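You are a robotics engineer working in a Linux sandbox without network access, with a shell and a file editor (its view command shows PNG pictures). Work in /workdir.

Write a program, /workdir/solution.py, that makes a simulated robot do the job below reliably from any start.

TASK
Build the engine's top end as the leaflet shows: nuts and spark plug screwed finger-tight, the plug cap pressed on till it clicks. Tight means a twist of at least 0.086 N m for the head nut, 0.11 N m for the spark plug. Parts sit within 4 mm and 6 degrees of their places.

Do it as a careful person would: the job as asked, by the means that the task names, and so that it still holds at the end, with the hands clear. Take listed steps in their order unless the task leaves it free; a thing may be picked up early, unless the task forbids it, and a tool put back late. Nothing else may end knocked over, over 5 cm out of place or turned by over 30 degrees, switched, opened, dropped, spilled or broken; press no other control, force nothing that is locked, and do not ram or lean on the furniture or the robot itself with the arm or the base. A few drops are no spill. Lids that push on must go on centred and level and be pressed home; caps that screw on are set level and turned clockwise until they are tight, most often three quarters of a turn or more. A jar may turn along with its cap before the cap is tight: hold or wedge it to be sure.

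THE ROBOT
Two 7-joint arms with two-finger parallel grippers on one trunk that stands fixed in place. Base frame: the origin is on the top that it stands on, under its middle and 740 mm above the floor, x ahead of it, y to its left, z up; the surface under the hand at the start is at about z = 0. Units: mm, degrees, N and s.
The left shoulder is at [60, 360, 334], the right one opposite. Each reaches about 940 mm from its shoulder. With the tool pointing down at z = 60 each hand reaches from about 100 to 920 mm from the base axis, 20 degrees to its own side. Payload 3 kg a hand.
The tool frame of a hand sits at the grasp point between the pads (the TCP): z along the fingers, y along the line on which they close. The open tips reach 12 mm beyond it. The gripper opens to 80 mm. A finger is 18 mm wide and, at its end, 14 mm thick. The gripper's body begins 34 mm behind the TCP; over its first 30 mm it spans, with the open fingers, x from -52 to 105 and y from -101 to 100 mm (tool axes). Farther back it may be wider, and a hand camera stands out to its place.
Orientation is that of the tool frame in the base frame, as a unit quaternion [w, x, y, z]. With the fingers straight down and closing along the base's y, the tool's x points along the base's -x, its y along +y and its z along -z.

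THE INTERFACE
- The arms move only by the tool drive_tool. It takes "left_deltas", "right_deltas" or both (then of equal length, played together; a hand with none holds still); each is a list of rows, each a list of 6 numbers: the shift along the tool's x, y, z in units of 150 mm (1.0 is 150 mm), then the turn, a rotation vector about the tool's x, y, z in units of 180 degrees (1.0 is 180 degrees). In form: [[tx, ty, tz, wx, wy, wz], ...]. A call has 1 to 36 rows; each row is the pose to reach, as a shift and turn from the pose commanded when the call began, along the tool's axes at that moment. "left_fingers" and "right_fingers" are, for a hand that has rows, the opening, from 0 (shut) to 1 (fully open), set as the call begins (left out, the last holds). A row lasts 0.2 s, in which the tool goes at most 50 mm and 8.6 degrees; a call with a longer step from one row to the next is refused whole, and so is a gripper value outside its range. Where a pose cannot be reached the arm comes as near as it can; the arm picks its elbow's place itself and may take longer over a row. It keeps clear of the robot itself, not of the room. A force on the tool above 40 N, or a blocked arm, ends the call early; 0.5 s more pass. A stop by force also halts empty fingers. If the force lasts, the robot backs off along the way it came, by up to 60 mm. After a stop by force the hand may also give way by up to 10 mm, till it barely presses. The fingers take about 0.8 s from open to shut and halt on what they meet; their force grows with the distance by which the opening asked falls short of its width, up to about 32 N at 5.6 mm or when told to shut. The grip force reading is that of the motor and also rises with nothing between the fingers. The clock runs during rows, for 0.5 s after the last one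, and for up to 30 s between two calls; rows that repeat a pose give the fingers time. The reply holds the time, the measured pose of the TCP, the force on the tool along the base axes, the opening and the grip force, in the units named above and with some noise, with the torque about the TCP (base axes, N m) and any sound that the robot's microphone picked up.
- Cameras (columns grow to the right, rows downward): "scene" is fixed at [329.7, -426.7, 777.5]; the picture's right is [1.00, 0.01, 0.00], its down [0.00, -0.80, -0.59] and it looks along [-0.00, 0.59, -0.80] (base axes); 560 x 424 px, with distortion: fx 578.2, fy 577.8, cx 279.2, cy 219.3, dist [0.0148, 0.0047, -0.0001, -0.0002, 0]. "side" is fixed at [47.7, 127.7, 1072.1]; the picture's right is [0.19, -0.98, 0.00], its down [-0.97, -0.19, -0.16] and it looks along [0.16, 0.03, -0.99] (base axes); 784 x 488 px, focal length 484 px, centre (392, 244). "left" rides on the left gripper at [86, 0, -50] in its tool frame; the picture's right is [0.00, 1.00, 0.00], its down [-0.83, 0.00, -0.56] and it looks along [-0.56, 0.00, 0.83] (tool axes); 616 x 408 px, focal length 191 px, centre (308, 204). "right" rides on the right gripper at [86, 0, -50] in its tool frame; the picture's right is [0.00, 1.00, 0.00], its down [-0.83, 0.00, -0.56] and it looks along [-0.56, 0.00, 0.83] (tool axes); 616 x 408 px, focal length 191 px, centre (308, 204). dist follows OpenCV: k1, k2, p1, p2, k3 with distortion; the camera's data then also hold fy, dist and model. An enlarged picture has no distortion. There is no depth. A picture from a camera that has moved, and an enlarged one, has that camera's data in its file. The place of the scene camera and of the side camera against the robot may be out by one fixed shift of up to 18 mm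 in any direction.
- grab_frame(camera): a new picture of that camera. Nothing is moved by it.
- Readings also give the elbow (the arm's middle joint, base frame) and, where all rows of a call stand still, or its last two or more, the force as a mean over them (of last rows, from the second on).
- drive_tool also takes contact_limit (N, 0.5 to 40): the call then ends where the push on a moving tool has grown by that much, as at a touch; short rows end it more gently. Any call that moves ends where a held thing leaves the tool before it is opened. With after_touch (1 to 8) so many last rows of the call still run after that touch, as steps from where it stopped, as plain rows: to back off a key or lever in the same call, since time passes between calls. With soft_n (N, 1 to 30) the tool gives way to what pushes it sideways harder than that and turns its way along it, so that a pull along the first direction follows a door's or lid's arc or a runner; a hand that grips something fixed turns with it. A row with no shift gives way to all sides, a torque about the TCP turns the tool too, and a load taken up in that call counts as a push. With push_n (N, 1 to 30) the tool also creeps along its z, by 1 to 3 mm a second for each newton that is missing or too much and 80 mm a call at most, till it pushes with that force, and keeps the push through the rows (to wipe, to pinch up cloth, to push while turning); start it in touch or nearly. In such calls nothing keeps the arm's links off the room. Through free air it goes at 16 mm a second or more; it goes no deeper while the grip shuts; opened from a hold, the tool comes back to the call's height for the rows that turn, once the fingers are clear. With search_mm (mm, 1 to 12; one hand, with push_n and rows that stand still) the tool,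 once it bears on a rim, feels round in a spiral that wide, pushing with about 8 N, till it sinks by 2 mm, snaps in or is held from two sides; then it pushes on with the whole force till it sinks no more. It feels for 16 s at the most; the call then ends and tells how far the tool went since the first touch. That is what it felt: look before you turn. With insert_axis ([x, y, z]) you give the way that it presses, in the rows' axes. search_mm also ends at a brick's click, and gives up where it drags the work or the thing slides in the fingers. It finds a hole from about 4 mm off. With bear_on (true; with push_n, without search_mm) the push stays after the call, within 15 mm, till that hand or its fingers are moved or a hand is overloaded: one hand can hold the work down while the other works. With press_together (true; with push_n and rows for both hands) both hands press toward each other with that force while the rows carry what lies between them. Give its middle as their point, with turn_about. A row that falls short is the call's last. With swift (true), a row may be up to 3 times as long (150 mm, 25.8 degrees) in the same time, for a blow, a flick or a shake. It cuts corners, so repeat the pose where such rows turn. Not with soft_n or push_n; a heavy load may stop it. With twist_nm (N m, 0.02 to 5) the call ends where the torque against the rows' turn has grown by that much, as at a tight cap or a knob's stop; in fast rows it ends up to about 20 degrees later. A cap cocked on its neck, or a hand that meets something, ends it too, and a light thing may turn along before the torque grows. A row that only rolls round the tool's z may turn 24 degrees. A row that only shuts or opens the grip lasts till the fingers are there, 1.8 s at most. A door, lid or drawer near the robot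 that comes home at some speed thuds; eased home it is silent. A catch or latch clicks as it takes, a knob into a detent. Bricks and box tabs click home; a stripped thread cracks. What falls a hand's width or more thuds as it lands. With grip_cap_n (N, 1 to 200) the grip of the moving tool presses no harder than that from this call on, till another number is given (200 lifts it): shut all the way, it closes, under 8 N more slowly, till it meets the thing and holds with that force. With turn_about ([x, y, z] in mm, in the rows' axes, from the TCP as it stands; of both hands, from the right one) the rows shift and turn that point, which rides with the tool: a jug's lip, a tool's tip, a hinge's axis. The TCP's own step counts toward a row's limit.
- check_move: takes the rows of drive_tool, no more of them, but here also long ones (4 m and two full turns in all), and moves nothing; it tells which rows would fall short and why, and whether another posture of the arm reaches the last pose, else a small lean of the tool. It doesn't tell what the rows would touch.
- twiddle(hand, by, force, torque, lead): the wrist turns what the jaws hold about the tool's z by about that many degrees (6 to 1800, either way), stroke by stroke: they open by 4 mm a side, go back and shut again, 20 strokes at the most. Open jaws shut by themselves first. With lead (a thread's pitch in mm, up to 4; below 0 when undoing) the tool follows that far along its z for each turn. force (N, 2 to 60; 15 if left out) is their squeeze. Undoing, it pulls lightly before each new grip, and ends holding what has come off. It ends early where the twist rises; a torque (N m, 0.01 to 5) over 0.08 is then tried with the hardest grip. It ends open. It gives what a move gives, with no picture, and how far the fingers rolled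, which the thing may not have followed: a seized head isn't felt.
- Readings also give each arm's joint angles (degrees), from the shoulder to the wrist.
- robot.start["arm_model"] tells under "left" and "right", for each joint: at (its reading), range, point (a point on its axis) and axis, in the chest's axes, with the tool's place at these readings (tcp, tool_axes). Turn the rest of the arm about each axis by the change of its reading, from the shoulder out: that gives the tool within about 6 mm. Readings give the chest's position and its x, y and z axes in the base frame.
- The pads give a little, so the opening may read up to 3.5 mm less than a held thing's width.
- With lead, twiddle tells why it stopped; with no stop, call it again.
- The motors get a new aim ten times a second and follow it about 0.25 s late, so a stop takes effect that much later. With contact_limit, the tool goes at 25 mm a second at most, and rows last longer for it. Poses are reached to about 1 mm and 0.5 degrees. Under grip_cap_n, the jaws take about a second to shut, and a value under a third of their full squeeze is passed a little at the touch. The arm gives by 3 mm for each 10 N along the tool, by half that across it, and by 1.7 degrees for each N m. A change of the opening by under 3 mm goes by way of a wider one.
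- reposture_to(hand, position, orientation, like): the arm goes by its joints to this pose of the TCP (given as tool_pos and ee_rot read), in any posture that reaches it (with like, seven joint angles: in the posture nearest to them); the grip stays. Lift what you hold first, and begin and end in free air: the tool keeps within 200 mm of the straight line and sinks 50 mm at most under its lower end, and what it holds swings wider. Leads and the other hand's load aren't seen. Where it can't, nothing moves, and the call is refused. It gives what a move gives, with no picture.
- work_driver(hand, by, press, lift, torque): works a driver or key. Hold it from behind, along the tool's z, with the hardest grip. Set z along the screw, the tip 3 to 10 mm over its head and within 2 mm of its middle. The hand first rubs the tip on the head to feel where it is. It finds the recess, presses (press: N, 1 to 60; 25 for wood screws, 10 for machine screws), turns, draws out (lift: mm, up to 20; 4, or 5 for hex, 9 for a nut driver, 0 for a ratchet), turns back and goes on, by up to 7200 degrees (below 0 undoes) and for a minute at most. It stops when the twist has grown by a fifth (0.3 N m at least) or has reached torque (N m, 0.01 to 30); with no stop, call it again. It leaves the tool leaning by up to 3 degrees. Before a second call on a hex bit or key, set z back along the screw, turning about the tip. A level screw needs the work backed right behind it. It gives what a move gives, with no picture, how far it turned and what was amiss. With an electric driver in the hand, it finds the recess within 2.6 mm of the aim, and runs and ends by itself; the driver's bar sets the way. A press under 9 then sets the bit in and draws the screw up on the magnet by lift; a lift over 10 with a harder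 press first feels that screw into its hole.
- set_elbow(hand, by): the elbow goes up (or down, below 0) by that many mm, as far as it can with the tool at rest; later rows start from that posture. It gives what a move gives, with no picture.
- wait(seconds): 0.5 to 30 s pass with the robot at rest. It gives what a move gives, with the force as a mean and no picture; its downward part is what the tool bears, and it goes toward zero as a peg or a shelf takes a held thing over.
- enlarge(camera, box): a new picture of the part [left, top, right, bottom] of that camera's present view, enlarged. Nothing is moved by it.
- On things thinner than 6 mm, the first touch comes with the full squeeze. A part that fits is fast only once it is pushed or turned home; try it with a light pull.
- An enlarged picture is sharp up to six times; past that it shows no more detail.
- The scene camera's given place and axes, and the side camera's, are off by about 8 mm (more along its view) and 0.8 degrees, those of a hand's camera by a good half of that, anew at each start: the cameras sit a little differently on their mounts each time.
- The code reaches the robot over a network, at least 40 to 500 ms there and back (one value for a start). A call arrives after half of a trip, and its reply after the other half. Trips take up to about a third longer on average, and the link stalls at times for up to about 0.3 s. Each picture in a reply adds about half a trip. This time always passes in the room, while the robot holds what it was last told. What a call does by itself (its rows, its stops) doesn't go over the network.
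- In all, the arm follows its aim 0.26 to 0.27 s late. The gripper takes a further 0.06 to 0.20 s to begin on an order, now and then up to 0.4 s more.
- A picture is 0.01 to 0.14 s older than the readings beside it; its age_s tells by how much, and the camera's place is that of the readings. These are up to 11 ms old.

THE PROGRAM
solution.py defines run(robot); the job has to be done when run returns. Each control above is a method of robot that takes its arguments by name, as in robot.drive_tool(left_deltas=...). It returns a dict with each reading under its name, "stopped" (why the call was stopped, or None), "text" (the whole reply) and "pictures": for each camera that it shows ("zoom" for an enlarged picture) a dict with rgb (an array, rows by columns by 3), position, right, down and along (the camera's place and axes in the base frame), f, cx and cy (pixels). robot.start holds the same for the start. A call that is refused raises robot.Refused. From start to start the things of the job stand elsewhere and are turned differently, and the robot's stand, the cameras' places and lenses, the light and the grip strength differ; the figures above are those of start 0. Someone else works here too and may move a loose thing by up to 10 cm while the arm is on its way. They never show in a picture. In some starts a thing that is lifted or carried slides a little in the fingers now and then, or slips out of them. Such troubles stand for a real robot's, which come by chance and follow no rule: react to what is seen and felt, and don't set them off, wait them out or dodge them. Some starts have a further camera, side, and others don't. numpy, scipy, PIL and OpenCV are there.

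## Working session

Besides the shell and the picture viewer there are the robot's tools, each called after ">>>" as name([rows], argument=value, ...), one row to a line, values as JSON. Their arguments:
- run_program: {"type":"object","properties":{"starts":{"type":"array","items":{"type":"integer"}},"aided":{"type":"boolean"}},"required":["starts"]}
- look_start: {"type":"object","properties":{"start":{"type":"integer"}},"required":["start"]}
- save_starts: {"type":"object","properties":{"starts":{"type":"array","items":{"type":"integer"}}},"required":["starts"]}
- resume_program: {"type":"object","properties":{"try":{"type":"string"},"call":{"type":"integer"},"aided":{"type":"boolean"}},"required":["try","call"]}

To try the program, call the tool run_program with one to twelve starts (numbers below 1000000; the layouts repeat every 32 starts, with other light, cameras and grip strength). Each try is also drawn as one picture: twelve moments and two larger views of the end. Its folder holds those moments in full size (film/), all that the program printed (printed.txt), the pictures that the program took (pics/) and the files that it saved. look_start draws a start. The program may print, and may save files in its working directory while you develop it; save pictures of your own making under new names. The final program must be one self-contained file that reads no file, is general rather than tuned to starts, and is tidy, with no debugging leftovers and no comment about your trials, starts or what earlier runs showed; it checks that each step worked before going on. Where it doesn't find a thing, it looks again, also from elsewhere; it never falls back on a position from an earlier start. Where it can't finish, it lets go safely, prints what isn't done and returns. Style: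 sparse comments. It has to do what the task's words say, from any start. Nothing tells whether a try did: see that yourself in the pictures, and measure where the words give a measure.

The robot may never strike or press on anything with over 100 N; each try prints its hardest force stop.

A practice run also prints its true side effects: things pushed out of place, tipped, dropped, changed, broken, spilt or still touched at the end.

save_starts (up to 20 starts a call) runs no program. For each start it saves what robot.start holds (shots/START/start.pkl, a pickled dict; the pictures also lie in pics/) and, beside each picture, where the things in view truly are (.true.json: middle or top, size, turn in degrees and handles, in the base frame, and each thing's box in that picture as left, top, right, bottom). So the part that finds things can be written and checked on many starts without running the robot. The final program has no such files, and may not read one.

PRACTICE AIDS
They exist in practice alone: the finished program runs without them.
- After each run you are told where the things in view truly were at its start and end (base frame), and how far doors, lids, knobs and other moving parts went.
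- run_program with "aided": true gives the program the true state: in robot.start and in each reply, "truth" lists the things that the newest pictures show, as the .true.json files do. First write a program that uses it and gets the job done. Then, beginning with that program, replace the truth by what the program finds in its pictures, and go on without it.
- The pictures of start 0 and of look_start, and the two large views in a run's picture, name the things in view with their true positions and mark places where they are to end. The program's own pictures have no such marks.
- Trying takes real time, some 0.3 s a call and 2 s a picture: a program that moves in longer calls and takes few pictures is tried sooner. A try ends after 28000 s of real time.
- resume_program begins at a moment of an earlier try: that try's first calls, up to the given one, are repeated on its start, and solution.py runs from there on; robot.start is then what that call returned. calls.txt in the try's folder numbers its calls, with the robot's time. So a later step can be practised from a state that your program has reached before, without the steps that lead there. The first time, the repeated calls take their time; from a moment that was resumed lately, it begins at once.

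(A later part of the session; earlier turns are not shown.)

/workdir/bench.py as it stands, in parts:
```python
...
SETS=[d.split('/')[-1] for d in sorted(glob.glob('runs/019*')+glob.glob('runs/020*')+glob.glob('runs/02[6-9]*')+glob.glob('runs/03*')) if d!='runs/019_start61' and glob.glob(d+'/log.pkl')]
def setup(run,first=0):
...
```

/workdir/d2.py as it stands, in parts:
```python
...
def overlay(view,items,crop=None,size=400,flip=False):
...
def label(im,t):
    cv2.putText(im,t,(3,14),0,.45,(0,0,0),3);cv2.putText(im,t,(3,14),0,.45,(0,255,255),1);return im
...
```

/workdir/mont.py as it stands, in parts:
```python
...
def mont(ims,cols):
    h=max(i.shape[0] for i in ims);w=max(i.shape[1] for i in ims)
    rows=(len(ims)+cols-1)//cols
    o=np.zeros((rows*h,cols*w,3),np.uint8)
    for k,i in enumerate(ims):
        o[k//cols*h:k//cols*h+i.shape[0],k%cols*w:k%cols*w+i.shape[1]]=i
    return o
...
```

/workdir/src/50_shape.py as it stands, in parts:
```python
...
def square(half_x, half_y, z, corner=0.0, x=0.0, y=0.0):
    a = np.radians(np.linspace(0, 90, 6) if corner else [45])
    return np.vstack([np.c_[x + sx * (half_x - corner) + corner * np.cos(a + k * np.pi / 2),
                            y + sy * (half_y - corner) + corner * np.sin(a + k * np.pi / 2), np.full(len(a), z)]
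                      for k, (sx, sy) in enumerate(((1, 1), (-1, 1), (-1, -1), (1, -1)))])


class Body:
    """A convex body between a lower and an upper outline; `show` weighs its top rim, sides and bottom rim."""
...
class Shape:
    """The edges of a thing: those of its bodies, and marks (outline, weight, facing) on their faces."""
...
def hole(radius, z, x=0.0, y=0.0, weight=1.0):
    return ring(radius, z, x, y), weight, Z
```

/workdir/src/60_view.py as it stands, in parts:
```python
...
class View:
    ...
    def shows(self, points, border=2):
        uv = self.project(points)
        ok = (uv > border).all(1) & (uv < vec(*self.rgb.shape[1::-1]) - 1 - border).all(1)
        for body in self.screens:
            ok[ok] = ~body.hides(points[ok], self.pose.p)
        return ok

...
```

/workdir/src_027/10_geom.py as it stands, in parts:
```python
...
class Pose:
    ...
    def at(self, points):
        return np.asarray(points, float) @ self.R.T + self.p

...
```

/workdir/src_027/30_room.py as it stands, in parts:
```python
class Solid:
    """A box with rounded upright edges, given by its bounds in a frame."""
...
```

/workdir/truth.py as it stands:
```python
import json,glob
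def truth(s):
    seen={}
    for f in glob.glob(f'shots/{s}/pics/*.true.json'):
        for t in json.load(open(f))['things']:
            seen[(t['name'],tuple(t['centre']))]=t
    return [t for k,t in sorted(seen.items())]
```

```bash
cd /workdir; cat bench.py; cat d2.py; cat dbg.py; cat c4.py; cat mock.py; cat t4.py; nproc; free -g
```

```text
"""Survey sets with truth."""
from d2 import *
import re
from truth import truth
NAMES={'hollow dowel':'dowel','cylinder barrel':'barrel','cylinder head':'head','head nut':'nut'}
class Rb:
    def __init__(s,n): s.start=pickle.load(open(f'/workdir/shots/{n%32}/start.pkl','rb'))
SETS=[d.split('/')[-1] for d in sorted(glob.glob('runs/019*')+glob.glob('runs/020*')+glob.glob('runs/02[6-9]*')+glob.glob('runs/03*')) if d!='runs/019_start61' and glob.glob(d+'/log.pkl')]
def setup(run,first=0):
    n=int(run.split('start')[1]);A=[v for v in load(run) if 'engine' in v.rec]
    V=A[first:first+(3 if run[:3] in('026','027') else 4)]
    cell=Cell(Rb(n));cell.furnish(Pose(*V[0].rec['engine']))
    T={}
    for t in truth(36 if n%32==4 else n%32)+[t for v in V for t in v.rec['truth'] or []]: T[(t['name'],tuple(t['centre']))]=t
    T=list(T.values())
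    for v in V:
        if 'q' not in v.rec:
            v.screens=v.behind([s for a in cell.arms for s in a.base]).screens;continue
        for a,q,(p,R,w) in zip(cell.arms,v.rec['q'],v.rec['tools']):
            cell.state[a.side+'_joint angles']=q
        me=cell.arms[v.rec['hand']=='right'];o=me.other
        v.screens=v.behind(me.base+me.links()[:-5]+o.base+o.links()+[s.within(Pose(*v.rec['tools'][o.side=='right'][:2])) for s in HAND[2:]]).screens
    u=[t for t in T if t['name']=='top end leaflet'][0];U=upright(u['centre'][:2]+[0],u['yaw'])@Pose((0,-97,0))
    cell.leaf=U;cell.fixed['leaflet']=[Solid((-220,220),(-3,160),(-20,308),0,U@SHEET)]
    return cell,V,[dict(t,name=NAMES.get(t['name'],t['name'])) for t in T if NAMES.get(t['name'],t['name']) in KINDS]
def true_pose(t):
    k=KINDS[t['name']]
    if t['tilt']>10: return k.laid(turn(Z,t['yaw'])@turn(Y,t['tilt']))+np.r_[t['centre'][:2],max(0,t['foot_top_z'][0])]
    P=upright(t['centre'][:2]+[t['foot_top_z'][0]],t['yaw'])
    return P@Pose((0,12,0)) if k.name=='barrel' else P
def is_true(T,t):
    k,p=t.kind,t.pose
    m=p.at(k.middle-(0,12*(k.name=='barrel'),0));u=min(T,key=lambda u:norm(m-u['centre']));d=norm(m-u['centre'])
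    return u['name']==k.name and d<5,u,d
import pickle,time,glob,sys
from build import source
from mont import mont
from dev import hcat,vcat
def log(*a): pass
def note(*a): pass
exec(source('99'))
def overlay(view,items,crop=None,size=400,flip=False):
    im=view.rgb[...,::-1].copy(); im=(255*(im/255.)**.8).astype('u1')
    x0=y0=0;s=1
    P=[view.project(pose.at(view.edges(sh,pose)[0])) for sh,pose in items]
    if crop and sum(map(len,P)):
        a=np.vstack(P);c=(a.min(0)+a.max(0))/2;h=np.ptp(a,axis=0).max()*crop/2+4
        x0,y0=c-h;s=size/(2*h)
        im=cv2.warpAffine(im,np.array([[s,0,-x0*s],[0,s,-y0*s]]),(size,size),flags=cv2.INTER_CUBIC)
    elif crop: im=cv2.resize(im,(size,size))
    for k,a in enumerate(P):
        for u in (a-(x0,y0))*s: cv2.circle(im,(int(u[0]*16),int(u[1]*16)),10,[(0,255,0),(255,0,255),(0,200,255)][k%3],-1,cv2.LINE_AA,4)
    return im[::-1,::-1].copy() if flip else im
def label(im,t):
    cv2.putText(im,t,(3,14),0,.45,(0,0,0),3);cv2.putText(im,t,(3,14),0,.45,(0,255,255),1);return im
np.set_printoptions(precision=2,suppress=True,linewidth=170)
def tune(make,params,score,steps=(.8,.4,.2,.1)):
    p=dict(params);best=score(make(**p))
    for s in steps:
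        for k in p:
            for d in (1,-1):
                for _ in range(6):
                    q=dict(p);q[k]=round(q[k]+d*s,2);v=score(make(**q))
                    if v<=best:break
                    p,best=q,v
    return p,best
def load(run):
    d=sorted(glob.glob(f'/workdir/runs/{run}*'))[0] if run else sorted(glob.glob('/workdir/runs/*'))[-1]
    out=[]
    for r in pickle.load(open(d+'/log.pkl','rb')):
        v=View.__new__(View);v.rgb=r['rgb'] if not isinstance(r['rgb'],bytes) else cv2.imdecode(np.frombuffer(r['rgb'],'u1'),1);v.f=r['f'];v.centre=r['centre'];v.given=Pose(*r['given']);v.pose=Pose(*r['pose']);v.fields={};v.rec=r
        v.screens=[block(s.within(Pose(p,R))) for p,R,w in r['tools'] for s in HAND[:2]+fingers(w)]
        out.append(v)
    return out
def shape_of(n): return KINDS[n].shape if n in KINDS else globals()[n]
def sheet(V,idx,cols=4,scale=.75,marks=True,name='v/a.png'):
    ims=[]
    for i in idx:
        v=V[i];im=overlay(v,[(shape_of(n),Pose(p,R)) for n,p,R in v.rec['items']] if marks else [],flip=True)
        ims.append(label(cv2.resize(im,None,fx=scale,fy=scale,interpolation=cv2.INTER_AREA),f"{i} {v.rec['hand'][0]} {v.rec['t']:.0f}s {v.rec['tag']}"))
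    cv2.imwrite(name,mont(ims,cols))
import resource,pickle,time,io,base64,traceback
np.set_printoptions(precision=2,suppress=True,linewidth=250)
LOG=[];TAG=[''];NCALL=[0];CELL=[None];OUT=[];T0=time.time()
def log(*a):
    c=CELL[0]
    if c is None: return
    OUT.append(f"[{NCALL[0]} {c.state['time_s']:.0f}s p{len(LOG)}] "+' '.join(f'{x:.2f}' if isinstance(x,float) else str(x) for x in a))
    open('log.txt','w').write('\n'.join(OUT)+'\n')
_look=Cell.look
def look(self,arm,target=None,size=None,tiles=1):
    v=_look(self,arm,target,size,tiles)
    LOG.append(dict(rgb=cv2.imencode('.png',v.rgb)[1].tobytes(),f=v.f,centre=v.centre,given=(v.given.p,v.given.R),pose=(v.pose.p,v.pose.R),hand=arm.side,t=self.state['time_s'],tag=TAG[0],
       tools=[(a.pose.p,a.pose.R,a.opening) for a in self.arms],q=[a.q for a in self.arms],target=target,items=[],truth=self.state.get('truth'),call=NCALL[0],
       things=[(t.kind.name,t.pose.p,t.pose.R) for t in self.things]))
    if self.engine is not None: LOG[-1]['E']=(self.engine.p,self.engine.R)
    if tiles>1: LOG[-1]['engine']=LOG[-1]['E']
    v.rec=LOG[-1]
    return v
Cell.look=look
def trace(arm,what,down,stopped):
    n=arm.engine.inv@arm.carried
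    with open('trace.txt','a') as f: print(NCALL[0],TAG[0],what,f'{down:.1f}',int(bool(stopped)),n.p,f'{n.yaw:.1f}',arm.pose.p-arm.aim.p,arm.force,arm.read('ft_torque'),file=f)
def note(v,name,pose): v.rec['items'].append((name,pose.p,pose.R))
def dump(): pickle.dump(LOG,open('log.pkl','wb'))
NAMES={'hollow dowel':'dowel','cylinder barrel':'barrel','cylinder head':'head','head nut':'nut'}
def aided(cell,engine=True,T=None):
    T=T or cell.robot.start['truth']
    if engine:
        g=[t for t in T if t['name']=='base gasket'][0]['centre']
        cell.furnish(Pose((g[0]+75,g[1]-245,0)));cell.ready=[a for a in cell.arms if norm((a.shoulder-cell.engine.p)[:2])<850]
    cell.fixed.pop('unseen',None)
    for t in T:
        n=NAMES.get(t['name'],t['name'])
        if n=='top end leaflet':
            cell.fixed['leaflet']=[Solid((-220,220),(-3,160),(-20,308)).within(upright(t['centre'][:2]+[0],t['yaw'])@Pose((0,-97,0),turn(X,-28.7)))]
        elif n in KINDS and not t['tilt']:
            P=upright(t['centre'][:2]+[t['foot_top_z'][0]],t['yaw'])
            if n=='barrel': P=P@Pose((0,12,0))
            cell.things.append(Thing(KINDS[n],P))
_call=Cell.call
def call(self,control,**a):
    NCALL[0]+=1;CELL[0]=self
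    try: r=_call(self,control,**a)
    except Failed as e:
        log('REFUSED',e,{k:np.array(v) for k,v in a.items() if k in('position','like')},a.get('hand'),[(x.q,x.pose.p) for x in self.arms]);raise
    x=[l[:200] for l in r['text'].split('\n') if 'reach' in l or 'heard' in l or 'left the' in l or 'slip' in l]
    if x or r['stopped'] and not ('as much as was asked' in r['stopped'] or control=='twiddle'): log('NOTE',control,r['stopped'],x)
    return r
Cell.call=call
class _P(pickle.Pickler):
    def persistent_id(self,o):
        if isinstance(o,type) and globals().get(o.__name__) is o and o.__module__==Pose.__module__: return ('g',o.__name__)
        if isinstance(o,Kind): return ('k',o.name)
        if type(o).__name__=='Robot': return ('r',0)
def checkpoint(job,name):
    cell=job.cell;st=cell.state;cell.state={k:v for k,v in st.items() if k!='pictures'}
    with open(f'ck_{NCALL[0]}_{name}.pkl'.replace(' ','_'),'wb') as f: _P(f).dump((NCALL[0],job))
    cell.state=st;log('checkpoint',name)
def unpickle(data,robot):
    class U(pickle.Unpickler):
        def persistent_load(self,p): return globals()[p[1]] if p[0]=='g' else KINDS[p[1]] if p[0]=='k' else robot
    NCALL[0],job=U(io.BytesIO(data)).load()
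    return job
def restore(robot):
    if 'RESUME' not in globals(): return None
    job=unpickle(base64.b64decode(RESUME),robot)
    job.cell.state.update(robot.start);CELL[0]=job.cell
    return job
if 'Job' in globals():
    _mount=Job.mount
    def mount(self,seat):
        TAG[0]=seat.kind.name;checkpoint(self,f'{len(self.built)}');log('=====',seat.kind.name,f'real {time.time()-T0:.0f} cpu {time.process_time():.0f} mem {resource.getrusage(0).ru_maxrss>>10}');dump()
        try: return _mount(self,seat)
        except Failed as e: log('FAILED',e);raise
        finally:
            T=self.cell.state.get('truth') or []
            log('truth',[(t['name'][-6:],*self.cell.engine.local(t['centre']).round().tolist(),t['yaw'],t['tilt']) for t in T if NAMES.get(t['name'],t['name'])==seat.kind.name])
    Job.mount=mount
_survey=Finder.survey
def survey(self,*a):
    _survey(self,*a)
    log('survey',[(t.kind.name,*self.cell.engine.local(t.middle).round().tolist(),round(t.pose.tilt),round(float(getattr(t,'score',0)),2)) for t in self.cell.things],'missing',[k.name for k in KINDS.values() if self.missing(k)],f'cpu {time.process_time():.0f}')
Finder.survey=survey
_search=Finder.search
def search(self,kind,around=None,views=()):
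    log('search',kind.name,None if around is None else self.cell.engine.local(around))
    _search(self,kind,around,views)
    log('searched',[(*self.cell.engine.local(t.middle).round().tolist(),round(t.pose.tilt),round(float(getattr(t,'score',0)),2)) for t in self.cell.things if t.kind is kind],f'cpu {time.process_time():.0f}')
Finder.search=search
def run(robot):
    job=None
    try:
        job=restore(robot)
        if job is None:
            job=Job(robot);cell=job.cell
            prepare(cell)
            log('ready',[a.side for a in cell.ready],cell.engine.p,cell.engine.yaw)
            job.finder.survey()
        del LEAFLET_STEPS[STOP:]
        job.build()
    except Failed as e: log('STOPPED',e);print(e)
    except Exception: log(traceback.format_exc());print(traceback.format_exc()[-250:])
    finally:
        try: job.finish()
        finally: dump()
    print('built',len(job.built),'troubles',sum('TROUBLE' in l for l in OUT),f'real {time.time()-T0:.0f} cpu {time.process_time():.0f}')
STOP=13
LIMIT=5400
_call2=Cell.call
def call2(self,control,**a):
    global LIMIT
    if time.time()-T0>LIMIT: LIMIT+=200;raise RuntimeError('dev time limit')
    return _call2(self,control,**a)
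Cell.call=call2
"""Kinematic stand-in for the robot: catches Python errors and planning faults offline."""
import sys,os,pickle
os.environ['OMP_NUM_THREADS']='1'
from build import source
from truth import truth
exec(source('99'));exec(open('/workdir/dbg.py').read())
def rim_scores(view,poses):
    t=[t for t in CELL[0].robot.w.things if norm((t.pose.p-poses[0].p)[:2])<4]
    return np.array([2.*bool(t and abs(t[0].pose.p[2]-p.p[2])<.6) for p in poses])
for k in KINDS.values():
    if k.looks is shiny: k.looks=lambda *a:True
COL={'reed valve':(40,40,45),'base gasket':(60,140,80),'head gasket':(210,110,40),'barrel':(60,60,65),'plug cap':(200,40,40),'spark plug':(230,230,225)}
def ik(a,P):
    c=a.chain;q=a.q
    for _ in range(25):
        R,t=c.frames(q);R,t=R[0],t[0];T=Pose(t[6],R[6])@c.home
        e=np.r_[P.p-T.p,200*np.radians(rotvec(P.R@T.R.T))]
        if norm(e)<.02: return q
        ax=np.einsum('kij,kj->ki',R,c.axes);pt=np.einsum('kij,kj->ki',R,c.points)+t
        J=np.c_[np.cross(ax,T.p-pt),200*ax].T
        J=J*np.sqrt(W:=np.clip(np.minimum(q-c.limits[:,0],c.limits[:,1]-q)/8,.01,1))
        q=np.clip(q+np.sqrt(W)*np.degrees(J.T@np.linalg.solve(J@J.T+20*np.eye(6),e)),*c.limits.T)
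    return q if norm(e)<2 else None
class Mock:
    class Refused(Exception): pass
    def __init__(s,n,events=None):
        s.start=pickle.load(open(f'/workdir/shots/{n}/start.pkl','rb'));s.start['truth']=T=truth(n)
        s.w=Cell(s);aided(s.w);s.st={k:v for k,v in s.start.items() if k!='pictures'};s.w.state=s.st;s.held={};s.events=events or {}
        for t in T:
            if t['tilt']:
                k=KINDS[NAMES.get(t['name'],t['name'])];P=k.laid(turn(Z,t['yaw'])@turn(Y,t['tilt']))
                s.w.things.append(Thing(k,P+np.r_[t['centre'][:2],t['foot_top_z'][0]]))
            if t['name']=='top end leaflet': s.leaf=upright(t['centre'][:2]+[0],t['yaw'])@Pose((0,-97,0))
        s.n=0
    def put(s,a,q):
        P=a.chain.tool(q)[0];d=a.side
        s.st.update({d+'_joint angles':q,d+'_tool_pos':P.p,d+'_ee_rot':np.roll(Rotation.from_matrix(P.R).as_quat(),1)})
        if d in s.held: s.held[d][0].pose=P@s.held[d][1]
    def arm(s,d): return s.w.arms[d=='right']
    def reply(s,**k):
        s.st['time_s']+=1
        return dict(s.st,**{'stopped':None,'text':'','pictures':{},**k})
    def floor(s,t,free=False):
        p=s.w.engine.local(t.pose.p)
        for seat in LEAFLET_STEPS:
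            if seat.kind is t.kind and norm(p[:2]-seat.place)<3 and p[2]>45: return seat.stop if seat.pitch else seat.rest
        z=t.pose.p[2]-t.pose.at(t.kind.corners)[:,2].min()
        return z+max([h for sh,h in SHELVES[:1] if sh.distance(p*vec(1,1,0)+Z)<0]+[0])
    def clash(s,a,what):
        P=a.pose;sk=[x[0] for x in s.held.values()]
        g=gap(s.w.solids(sk+['next job','leaflet']),P.at(np.vstack([HAND_SKIN,finger_skin(a.opening+1.5)]))[None])[0];l=a.link_gap(a.q[None],False)[0]
        if g<-1.5 or l<-3: log('MOCK clash',what,a.side,g,l,P.p)
    def drive_tool(s,contact_limit=None,**k):
        d='left' if 'left_deltas' in k else 'right';a=s.arm(d);rows=np.array(k[d+'_deltas'])*vec(150,150,150,180,180,180);out={}
        steps=np.diff(np.vstack([np.zeros(6),rows]),axis=0)
        if len(rows)>36 or norm(steps[:,:3],axis=1).max()>50.01 or (norm(steps[:,3:],axis=1)>np.where(norm(steps[:,3:5],axis=1)<.01,24,8.6)).any(): raise s.Refused('rows')
        if d+'_fingers' in k:
            w=80*k[d+'_fingers']
            if d in s.held and w>a.opening: s.drop(d)
            if w<1 and d not in s.held:
                for t in s.w.things:
                    pts=a.pose.local(np.vstack([x.skin(2) for x in t.solids()]));m=(abs(pts[:,0])<9)&(pts[:,2]<12)&(pts[:,2]>-8)&(abs(pts[:,1])<a.opening/2+1)
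                    if m.any():
                        w=np.ptp(pts[m,1]);t.pose=t.pose-a.pose.R[:,1]*(pts[m,1].max()-w/2);s.held[d]=(t,a.pose.inv@t.pose)
                        w=min((h.width for h in t.kind.holds),key=lambda x:abs(x-w));break
            s.st[d+'_grip_width']=a.opening if d in s.held and w<1 else w
        start=a.aim;F=np.zeros(3)
        for r in rows:
            P=a.aim=start@Pose(r[:3],turn(r[3:]))
            if d in s.held:
                t,h=s.held[d];deep=s.floor(Thing(t.kind,P@h))-(P@h).p[2]
                if 0<deep<25: P=P+Z*deep;F=Z*2*deep
                if t.kind.name=='plug cap' and deep>4 and deep<25 and P.p[2]>200: out['heard']='snap'
            q=ik(a,P)
            if q is None: out['text']='out of reach';a.aim=a.pose;break
            s.put(a,q)
            if contact_limit and F[2]-a.force[2]>contact_limit: out['stopped']="as much as was asked row's line";a.aim=P;F=F*.5;break
        s.clash(a,'drive');s.st[d+'_ft_torque']=np.zeros(3);s.st[d+'_wrist_force']=s.st[d+'_mean force']=F
        if d in s.held and a.pose.p[2]>150 and s.events.get(s.held[d][0].kind.name):
            t=s.held[d][0];R=s.events.pop(t.kind.name);s.held.pop(d);s.st[d+'_grip_width']=0;t.pose=t.kind.laid(R)+s.w.engine.at((-60,-220,0));log('MOCK slip')
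        return s.reply(**out)
    def drop(s,d):
        t=s.held.pop(d)[0];t.pose=t.pose+Z*(s.floor(t)-t.pose.p[2])
    def reposture_to(s,hand,position,orientation,like):
        a=s.arm(hand);s.put(a,np.array(like));a.aim=a.pose;s.clash(a,'travel');return s.reply()
    def twiddle(s,hand,**k):
        a=s.arm(hand)
        if hand in s.held: s.drop(hand)
        t=min(s.w.things,key=lambda t:norm(t.middle-a.pose.p));t.pose=t.pose-6*Z;s.put(a,ik(a,a.pose-6*Z));a.aim=a.pose;s.st[hand+'_grip_width']=20
        return s.reply(stopped='the twist rose',**{'fingers rolled':1800})
    def wait(s,seconds): return s.reply()
    def grab_frame(s,camera): return s.reply(pictures={camera:s.render(camera,(0,0,616,408))})
    def enlarge(s,camera,box): return s.reply(pictures={'zoom':s.render(camera,box)})
    def render(s,camera,box):
        C=s.arm(camera).pose@LENS;k=616/(box[2]-box[0])
        pic=dict(position=C.p,right=C.R[:,0],down=C.R[:,1],along=C.R[:,2],f=FOCAL*k,cx=(308-box[0])*k,cy=(204-box[1])*k,rgb=np.full((408,616,3),110,'u1'))
        v=View(pic);faces=[]
        items=[(t.kind.shape,t.pose,COL.get(t.kind.name,(190,190,190))) for t in s.w.things]+[(ENGINE,s.w.engine,(160,160,165)),(LEAFLET,s.leaf,(240,240,230))]
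        for sh,P,c in items:
            e=P.local(C.p);c=np.array(c)
            for b in sh.bodies:
                n=len(b.low);polys=[np.array([b.low[i],b.low[(i+1)%n],b.high[(i+1)%n],b.high[i]]) for i in range(n)]+[b.high,b.low]
                for poly,nm,o in zip(polys,b.normals,b.offsets):
                    if nm@e>o: faces.append((P.at(poly),c*(.6+.4*(P.R@nm)@unit(vec(.4,.3,.8)))))
        zb=np.zeros((408,616),'f4');im=pic['rgb'];U,W=np.meshgrid((np.arange(616)-v.centre[0])/v.f,(np.arange(408)-v.centre[1])/v.f)
        for poly,c in faces:
            q=C.local(poly)
            if q[:,2].min()<10: continue
            uv=v.pixels(q);x0,y0=np.maximum(uv.min(0)-1,0).astype(int);x1,y1=np.minimum(uv.max(0)+2,(616,408)).astype(int)
            if x1<=x0 or y1<=y0: continue
            m=np.zeros((y1-y0,x1-x0),'u1');cv2.fillConvexPoly(m,np.int32((uv-(x0,y0))*16),1,cv2.LINE_8,4)
            nm=np.cross(q[1]-q[0],q[len(q)//2+(len(q)>4)]-q[0]) if len(q)>4 else np.cross(q[1]-q[0],q[2]-q[0]);S=np.s_[y0:y1,x0:x1];z=(nm[0]*U[S]+nm[1]*W[S]+nm[2])/(nm@q[0]+1e-9)
            m=(m>0)&(z>zb[S]);zb[S][m]=z[m];im[S][m]=c
        for sh,P,c in items:
            pts,tn,w=sh.seen_from(P.local(C.p));q=C.local(P.at(pts));uv=v.pixels(q).round().astype(int);ok=(uv>=0).all(1)&(uv<(616,408)).all(1)&(q[:,2]>10)
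            ok[ok]=q[ok,2]<1/np.maximum(zb[uv[ok,1],uv[ok,0]],1e-6)+3
            for a,b in zip(v.project(P.at(pts[ok]-tn[ok]*.7)),v.project(P.at(pts[ok]+tn[ok]*.7))): cv2.line(im,np.int32(a*16).tolist(),np.int32(b*16).tolist(),(np.array(c)*.4+(90 if c[0]<70 and c[1]<70 else 0)).tolist(),1,cv2.LINE_AA,4)
        return pic
if os.environ.get('HOOK'): exec(open('/workdir/'+os.environ['HOOK']).read())
def play(n,events=None,stop=99,survey=False):
    os.makedirs(f'/workdir/m/{n}',exist_ok=True);os.chdir('/workdir');rb=Mock(n,events);os.chdir(f'/workdir/m/{n}');OUT.clear();LOG.clear();NCALL[0]=0
    for f in os.listdir('.'): os.remove(f)
    job=Job(rb);cell=job.cell;aided(cell);CELL[0]=cell;t=time.time()
    cell.things=[] if survey else [Thing(x.kind,x.pose) for x in rb.w.things]
    for a in cell.arms: a.engine=cell.engine
    try:
        if survey: job.finder.survey()
        job.build()
    except Exception: print(traceback.format_exc()[-900:])
    print(n,'built',len(job.built),'calls',NCALL[0],f'{time.time()-t:.0f}s','clashes',sum('MOCK clash' in l for l in OUT),'takes',sum('] take' in l for l in OUT),flush=True);dump()
if __name__=='__main__':
    for n in sys.argv[1:]: play(int(n))
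from d2 import *
exec(open('dbg.py').read().replace('Cell.look=look',''))
from truth import truth
NAMES={'hollow dowel':'dowel','cylinder barrel':'barrel','cylinder head':'head','head nut':'nut'}
class Rb:
    def __init__(s,n):
        s.start=pickle.load(open(f'shots/{n%32}/start.pkl','rb'));s.start['truth']=truth(n%32)
def setup(run):
    n=int(run.split('start')[1]);V=[v for v in load(run) if 'engine' in v.rec]
    cell=Cell(Rb(n));cell.furnish(Pose(*V[0].rec['engine']))
    T={}
    for t in truth(n%32)+[t for v in V for t in v.rec['truth']]: T[(t['name'],tuple(t['centre']))]=t
    return cell,V,list(T.values())
RUNS=[d.split('/')[-1] for d in sorted(glob.glob('runs/019*')+glob.glob('runs/020*')) if d!='runs/019_start61']
def judge(cell,T,t):
    k,p=t.kind,t.pose
    m=p.at(k.middle-(0,12*(k.name=='barrel'),0));u=min(T,key=lambda u:norm(m-u['centre']));d=norm(m-u['centre']);ok=NAMES.get(u['name'],u['name'])==k.name and d<4
    return ok,f"{k.name[:6]} {t.score:.2f}"+(f"({d:.1f}"+(f",t{p.tilt:.0f}/{u['tilt']}" if u['tilt'] or p.tilt>1 else f",{wrap(p.yaw-u['yaw'],k.period):.0f}" if k.period else '')+")" if ok else f"**[{u['name'][-5:] if d<40 else ''}{cell.engine.local(m).round()}]**")
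if __name__=='__main__':
  for run in RUNS[int(sys.argv[1])::2][:int(sys.argv[2])]:
    cell,V,T=setup(run);F=Finder(cell);t0=time.time()
    u=[t for t in T if t['name']=='top end leaflet'][0];U=upright(u['centre'][:2]+[0],u['yaw'])@Pose((0,-97,0))
    cell.fixed['leaflet']=[Solid((-210,210),(0,150),(0,305),0,U@SHEET)]
    print(run,end="")
    F.detect(V,BENCH,LIKELY)
    print('  ',*[judge(cell,T,t)[1] for t in cell.things],[k.name for k in KINDS.values() if F.missing(k)],f'{time.time()-t0:.0f}s',flush=True)
2
               total        used        free      shared  buff/cache   available
Mem:               3           0           3           0           0           3
Swap:              0           0           0
```

```bash
cd /workdir; cat src/10_geom.py src/30_room.py src/80_grip.py; cat t9.py; ls runs | tail -50 | tr '\n' ' '
```

```text
"""Builds the top end of a two-stroke engine in the order of its leaflet. Units: mm, degrees, N."""
import contextlib
import copy
import functools
import itertools

import cv2
import numpy as np
from scipy import ndimage
from scipy.optimize import least_squares
from scipy.spatial import ConvexHull
from scipy.spatial.transform import Rotation

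X, Y, Z = np.eye(3)
DOWN = np.diag([-1.0, 1.0, -1.0])
norm = np.linalg.norm
cv2.setNumThreads(1)


class Failed(Exception):
    """A step did not work."""


def vec(*v):
    return np.array(v, float)


def unit(v):
    return v / np.maximum(norm(v, axis=-1, keepdims=True), 1e-9)


def dot(a, b):
    return np.einsum("...i,...i", a, b)


def turn(axis, degrees=1.0):
    return Rotation.from_rotvec(np.multiply.outer(degrees, axis), degrees=True).as_matrix()


def rotvec(R):
    return Rotation.from_matrix(R).as_rotvec(degrees=True)


def aligning(a, b):
    """The least turn that takes one direction to another."""
    axis = np.cross(a, b)
    return turn(unit(axis) if norm(axis) > 1e-6 else X, np.degrees(np.arctan2(norm(axis), a @ b)))


def wrap(angle, period=360.0):
    return (angle + period / 2) % period - period / 2


class Pose:
    def __init__(self, p=(0, 0, 0), R=np.eye(3)):
        self.p, self.R = np.array(p, float), np.array(R, float)

    def __matmul__(self, other):
        return Pose(self.at(other.p), self.R @ other.R)

    def __add__(self, shift):
        return Pose(self.p + shift, self.R)

    def __sub__(self, shift):
        return Pose(self.p - shift, self.R)

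    def at(self, points):
        return np.asarray(points, float) @ self.R.T + self.p

    def local(self, points):
        return (np.asarray(points, float) - self.p) @ self.R

    @property
    def inv(self):
        return Pose(-self.p @ self.R, self.R.T)

    @property
    def yaw(self):
        return np.degrees(np.arctan2(self.R[1, 0] - self.R[0, 1], self.R[0, 0] + self.R[1, 1]))

    @property
    def tilt(self):
        return np.degrees(np.arccos(np.clip(self.R[2, 2], -1, 1)))

    def toward(self, other, share):
        return Pose(self.p + share * (other.p - self.p), self.R @ turn(rotvec(self.R.T @ other.R), share))


def upright(p, yaw=0.0):
    return Pose(p, turn(Z, yaw))


class Solid:
    """A box with rounded upright edges, given by its bounds in a frame."""

    def __init__(self, xs, ys, zs, corner=0.0, frame=Pose()):
        self.bounds, self.corner, self.frame = np.sort(np.array([xs, ys, zs], float)), corner, frame
        self.pose = frame @ Pose(self.bounds.mean(1))
        self.half = (self.bounds[:, 1] - self.bounds[:, 0]) / 2
        self.box = np.vstack([self.pose.R, self.pose.p, self.half])

    def within(self, frame):
        return Solid(*self.bounds, self.corner, frame @ self.frame)

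    def grown(self, by):
        return Solid(*(self.bounds + (-by, by)), self.corner + by, self.frame)

    def distance(self, points):
        q = abs(self.pose.local(points)) - self.half
        a, b = q[..., 0] + self.corner, q[..., 1] + self.corner
        side = np.hypot(np.maximum(a, 0), np.maximum(b, 0)) + np.minimum(np.maximum(a, b), 0) - self.corner
        return np.hypot(np.maximum(side, 0), np.maximum(q[..., 2], 0)) + np.minimum(np.maximum(side, q[..., 2]), 0)

    def skin(self, step):
        grid = np.stack(np.meshgrid(*[np.linspace(-h, h, int(np.ceil(2 * h / step)) + 1) for h in self.half]), -1)
        grid = grid[(abs(grid) > self.half - 1e-6).any(-1)]
        core = np.clip(grid[:, :2], self.corner - self.half[:2], self.half[:2] - self.corner)
        out = grid[:, :2] - core
        grid[:, :2] = core + unit(out) * np.minimum(norm(out, axis=1, keepdims=True), self.corner)
        return self.pose.at(grid)


def post(radius, z0, z1, x=0.0, y=0.0):
    return Solid((x - radius, x + radius), (y - radius, y + radius), (z0, z1), radius)


def gap(solids, points, radii=0.0, most=60.0):
    """The least distance from each set of balls (the last axis but one) to any solid."""
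    best = np.full(points.shape[:-2], most)
    if points.size == 0 or not solids:
        return best
    flat, boxes = points.reshape(-1, 3), np.array([s.box for s in solids])
    low, high = flat.min(0), flat.max(0)
    apart = abs(np.einsum("ni,nij->nj", (low + high) / 2 - boxes[:, 3], boxes[:, :3])) - (high - low) / 2 @ abs(boxes[:, :3]) - boxes[:, 4]
    for k in np.flatnonzero(norm(np.maximum(apart, 0), axis=1) - np.max(radii) < most):
        best = np.minimum(best, (solids[k].distance(points) - radii).min(-1))
    return best


HAND = [Solid((-22, 22), (-102, 102), (-65, -34)), Solid((-32, 32), (-102, 102), (-100, -65)),
        Solid((-53, -25), (-17, 17), (-82, -40)), Solid((74, 107), (-16, 16), (-78, -38)),
        Solid((25, 80), (-8, 8), (-98, -58)), Solid((-30, 30), (-98, 98), (-150, -100))]
HAND_SKIN = np.vstack([s.skin(step) for s, step in zip(HAND, (8, 13, 7, 7, 9, 16))])
HAND_HULL = np.vstack([s.skin(34) for s in HAND])
LENS = Pose((86.3, 0, -50), turn(Y, -34.2) @ turn(Z, 90))


def fingers(opening):
    w = opening / 2
    return [Solid((-x, x), (s * (w + a), s * (w + b)), zs) for s in (-1, 1)
            for x, a, b, zs in ((9, 0, 14, (-6, 12)), (10, 8, 22, (-16, -6)), (10.5, 14, 27, (-34, -16)))]


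@functools.lru_cache(64)
def finger_skin(opening, step=4.7):
    return np.vstack([s.skin(step) for s in fingers(opening)])


TRUNK = [post(50, 0, 70), Solid((-110, 55), (-32, 32), (60, 130)),
         post(27, 0, 1200).within(Pose((0, 0, 110), turn(Y, -11.5)))]


def arm_base(shoulder):
    x, y, z = shoulder
    return [post(64, 0, z - 50, x, y), post(100, 0, 158, x, y), Solid((x - 135, x + 35), (y - 96, y + 96), (0, 45), 20)]


HOVER = 70.0
ANY, SQUARE = range(0, 360, 30), range(0, 360, 90)


class Grip:
    """A way to hold a thing: the tool's pose in the thing's frame, and the width between the fingers."""

    def __init__(self, pose, width, opening):
        self.pose, self.width, self.opening = pose, width, opening


class Planner:
    """Chooses the arm and the grip with which a thing is taken and put elsewhere."""

    def __init__(self, cell):
        self.cell = cell
        self.barred = []

    def allowed(self, arm, tool):
        return not any(arm is other and norm(tool.p - pose.p) < 25 and norm(rotvec(tool.R.T @ pose.R)) < 25 for other, pose in self.barred)

    def round_about(self, thing):
        room = self.cell.solids((thing, "bench")) + [s for arm in self.cell.arms for s in arm.base]
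        return [s for s in room if s.distance(thing.middle) < 350]

    @staticmethod
    def hand_room(room, way, opening):
        tips = gap(room, np.array([p.at(finger_skin(opening)) for p in way]), most=20).min() + 1
        return min(tips, gap(room, np.array([p.at(HAND_SKIN) for p in way]), most=20).min()) if tips > 0 else tips

    def grips(self, thing, lean, scant):
        """The grips of this lean, either way, that leave the hand room, each with a penalty, best first."""
        kind, found = thing.kind, []
        room = self.round_about(thing)
        lowest = min(1.5, thing.pose.at(kind.corners)[:, 2].max() - 3)
        for hold in kind.scant_holds if scant else kind.holds:
            for yaw, signed in itertools.product(hold.yaws, {lean, -lean}):
                tool = thing.pose @ hand_pose(hold.point, yaw, signed) @ Pose(hold.offset)
                slant = (tool @ Pose(R=DOWN)).tilt
                if slant > 82 or abs(tool.R[2, 1]) > 0.1 + 0.4 * (lean == 0):
                    continue
                for opening in (min(80, hold.width + 14), hold.width + 7):
                    tool += Z * max(0, max(lowest, 0) - tool.at(finger_skin(opening))[:, 2].min())
                    hull = tool.at(HAND_HULL)
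                    if hull[:, 2].min() < 4 or gap(room, hull, most=5) < 2 or gap(HAND, tool.local(thing.pose.at(kind.skin)), most=5) < 1:
                        break
                    clear = self.hand_room(room, [tool + Z * h for h in (0, 15, 40, HOVER)], opening)
                    if clear > 2:
                        penalty = hold.penalty + 1.5 * lean + slant + 300 / clear - 15 + 30 * (opening < hold.width + 10)
                        found.append((penalty, Grip(thing.pose.inv @ tool, hold.width, opening)))
                        break
        return sorted(found, key=lambda f: f[0])

    def placing(self, arm, thing, grip, goals, memo):
        """The best of some goals, each a penalty and a thing's poses from first to last, for a grip: (cost, goal) or None."""
        best = None
        shell = np.vstack([HAND_SKIN, finger_skin(min(80, grip.width + 8))])
        for penalty, goal in goals:
            if best and penalty + 60 > best[0]:
                break
            tools = [p @ grip.pose for p in goal]
            key = (arm.side, *(tools[-1].p / 3).round(), *(tools[-1].R * 8).round().ravel())
            if key not in memo:
                way = [tools[0].toward(tools[-1], k) for k in (0, 0.5, 0.8, 1)]
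                clear = arm.hand_gap(way, shell, (thing, "bench"), False).min()
                free = clear > 0.5 and tools[-1].at(HAND_HULL)[:, 2].min() > 4 and tools[-1].at(shell)[:, 2].min() > -1
                plan = free and self.cell.plan(arm, tools, grip.pose.local(thing.kind.skin))
                memo[key] = plan and plan[0] + 4 * max(0, 10 - clear)
            if memo[key] and (best is None or memo[key] + penalty < best[0]):
                best = memo[key] + penalty, goal
        return best

    def choose(self, thing, goals, most_lean=180, arms=None, scant=False):
        """The best (arm, grip, goal) for taking a thing to one of some goals, or None."""
        options, memo = [], {}
        for lean in range(0, most_lean + 1, 5 if scant else 10):
            for penalty, grip in self.grips(thing, lean, scant):
                if options and (penalty > min(o[1] for o in options) + 25 or len(options) > 15):
                    break
                tool = thing.pose @ grip.pose
                for arm in arms or self.cell.ready:
                    taking = self.allowed(arm, tool) and self.cell.plan(arm, [tool + Z * HOVER, tool])
                    placing = taking and self.placing(arm, thing, grip, goals, memo)
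                    if placing:
                        options.append((penalty + taking[0] + placing[0], penalty, arm, grip, placing[1]))
            if options and min(o[1] for o in options) < 3.5 * lean + 50:
                break
        return min(options, key=lambda o: o[0])[2:] if options else None

    def clearings(self, thing, rest=Pose()):
        """Goals that set a thing down on the emptiest places of the bench."""
        cell = self.cell
        spots = cell.engine.at(grid((-240, 160), (-380, 330), 20))
        room = cell.solids(("bench", thing)) + [s for arm in cell.arms for s in arm.base]
        tall = [s for s in room if s.distance(s.pose.p * vec(1, 1, 0) + 65 * Z) < 25 or s.pose.p[2] > 65]
        if thing.kind.top > 40:
            tall += [post(5, 0, 70, *other.middle[:2]) for other in cell.things if other is not thing]
        clear = gap(room, spots[:, None] + 10 * Z, most=150) - thing.kind.size / 2
        far = norm(spots - thing.middle, axis=1)
        cost = 3 * np.maximum(45 - clear, 0) + 150 - gap(tall, spots[:, None] + 50 * Z, most=150) + 0.05 * far
        cost[(clear < 15) | (far < 40)] = np.inf
        goals = []
        while len(goals) < 60 and np.isfinite(cost.min()):
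            spot, penalty = spots[cost.argmin()], cost.min()
            goals += [(penalty, [upright(spot + Z * h, yaw) @ rest for h in (40, 0)]) for yaw in ANY]
            cost[norm(spots - spot, axis=1) < 110] = np.inf
        return goals

    def removal(self, thing, scant=False):
        """How to stand a thing on a free place or, if that takes too much of a turn, to lay it there."""
        rest = thing.kind.laid(turn(Y, 90)) if thing.pose.tilt > 135 else Pose()
        choice = self.choose(thing, self.clearings(thing, rest), scant=scant)
        if not choice and 60 < thing.pose.tilt <= 135:
            choice = self.choose(thing, self.clearings(thing, thing.kind.laid(thing.pose.R)), scant=scant)
        return choice

    def liftable(self, thing, slant=80, scant=False):
        return bool(self.choose(thing, [(0, [thing.pose + Z * HOVER] * 2)], int(thing.pose.tilt + slant), scant=scant))

    def blockers(self, thing):
        """The loose things that keep the hands from a thing."""
        cell = self.cell
        others = sorted((t for t in cell.things if t is not thing), key=lambda t: norm(t.middle - thing.middle))
        near = [t for t in others if norm(t.middle - thing.middle) < 250]

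        def free_without(gone):
            with cell.supposing([t for t in cell.things if t not in gone]):
                return self.liftable(thing) or self.liftable(thing, scant=True)

        if not free_without(near):
            return []
        for other in near[::-1]:
            if free_without([t for t in near if t is not other]):
                near.remove(other)
        return near

    def dragging(self, thing):
        """How to draw a thing, with the fingertips on top of it, to where it can be gripped: (arm, tool, shift) or None."""
        cell, room = self.cell, self.round_about(thing)
        skin = thing.pose.at(thing.kind.skin)
        top = np.r_[thing.middle[:2], skin[:, 2].max() + 12]
        for length, bearing in itertools.product((35, 60, 85, 110), ANY):
            shift = turn(Z, bearing) @ X * length
            if gap(room, skin + Z + np.linspace(0.15, 1, 7)[:, None, None] * shift).min() < min(5, gap(room, skin + Z)):
                continue
            with cell.supposing([t for t in cell.things if t is not thing]):
                if not self.liftable(Thing(thing.kind, thing.pose + 0.8 * shift), 20):
                    continue
            for lean, yaw, arm in itertools.product((0, 15, -15, 30, -30), range(0, 360, 15), cell.ready):
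                tool = hand_pose(top, yaw, lean)
                way = [tool + Z * HOVER, tool, tool + shift / 2, tool + shift, tool + shift + Z * HOVER]
                if self.allowed(arm, tool) and self.hand_room(room, way, 0) > 6 and cell.plan(arm, way):
                    return arm, tool, shift
        return None


from bench import *
S={}
for run in SETS[int(sys.argv[1])::2]:
    cell,V,T=setup(run);F=Finder(cell)
    things=[Thing(KINDS[t['name']],true_pose(t)) for t in T];out=[]
    for t,u in zip(things,T):
        cell.things=[x for x in things if x is not t];W=[cell.screened(v) for v in V]
        if u['tilt']>10: continue
        p=F.fit(t.kind,W,t.pose,1.5);s=F.score(t.kind,W,p,True)*t.kind.usual
        S.setdefault(t.kind.name,[]).append(s);out.append(f'{t.kind.name[:6]} {s:.2f}')
    print(run,*out,flush=True)
for k,v in S.items(): print(k,np.percentile(v,(0,10,50,90)))
020_start5 020_start61 021_start0 021_start12 021_start2 021_start26 021_start3 021_start7 022_start0 022_start12 022_start2 023_start0 023_start12 023_start2 023_start26 023_start3 023_start7 024_start17 024_start2 024_start21 024_start23 024_start24 024_start25 024_start26 024_start3 024_start7 025_start2 025_start7 026_start100 026_start103 026_start104 026_start105 026_start115 026_start117 026_start121 026_start123 026_start125 026_start96 026_start97 026_start98 027_start128 027_start130 027_start131 027_start134 027_start137 027_start140 027_start145 027_start147 027_start149 027_start153 
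```

```bash
cd /workdir; cat > h1.py <<'E'
from bench import *
SHELVES=[]
H=Solid((37,87),(-308,-181),(0,39))
sh=Shape([Body(square(25,63.5,0,0,62,-244.5),39)],[hole(7,39,62,-201),(square(10.5,15.5,39,0,61.5,-269.5),1,Z)])
ims=[]
for run in SETS[::2][:12]:
    cell,V,T=setup(run)
    v=max(V,key=lambda v:v.shows(cell.engine.at(sh.points)).mean())
    ims.append(label(overlay(v,[(sh,cell.engine)],1.5,380),run))
cv2.imwrite('v/a.png',mont(ims,4))
E
OMP_NUM_THREADS=1 python3 h1.py
```

```text
(no output)
```

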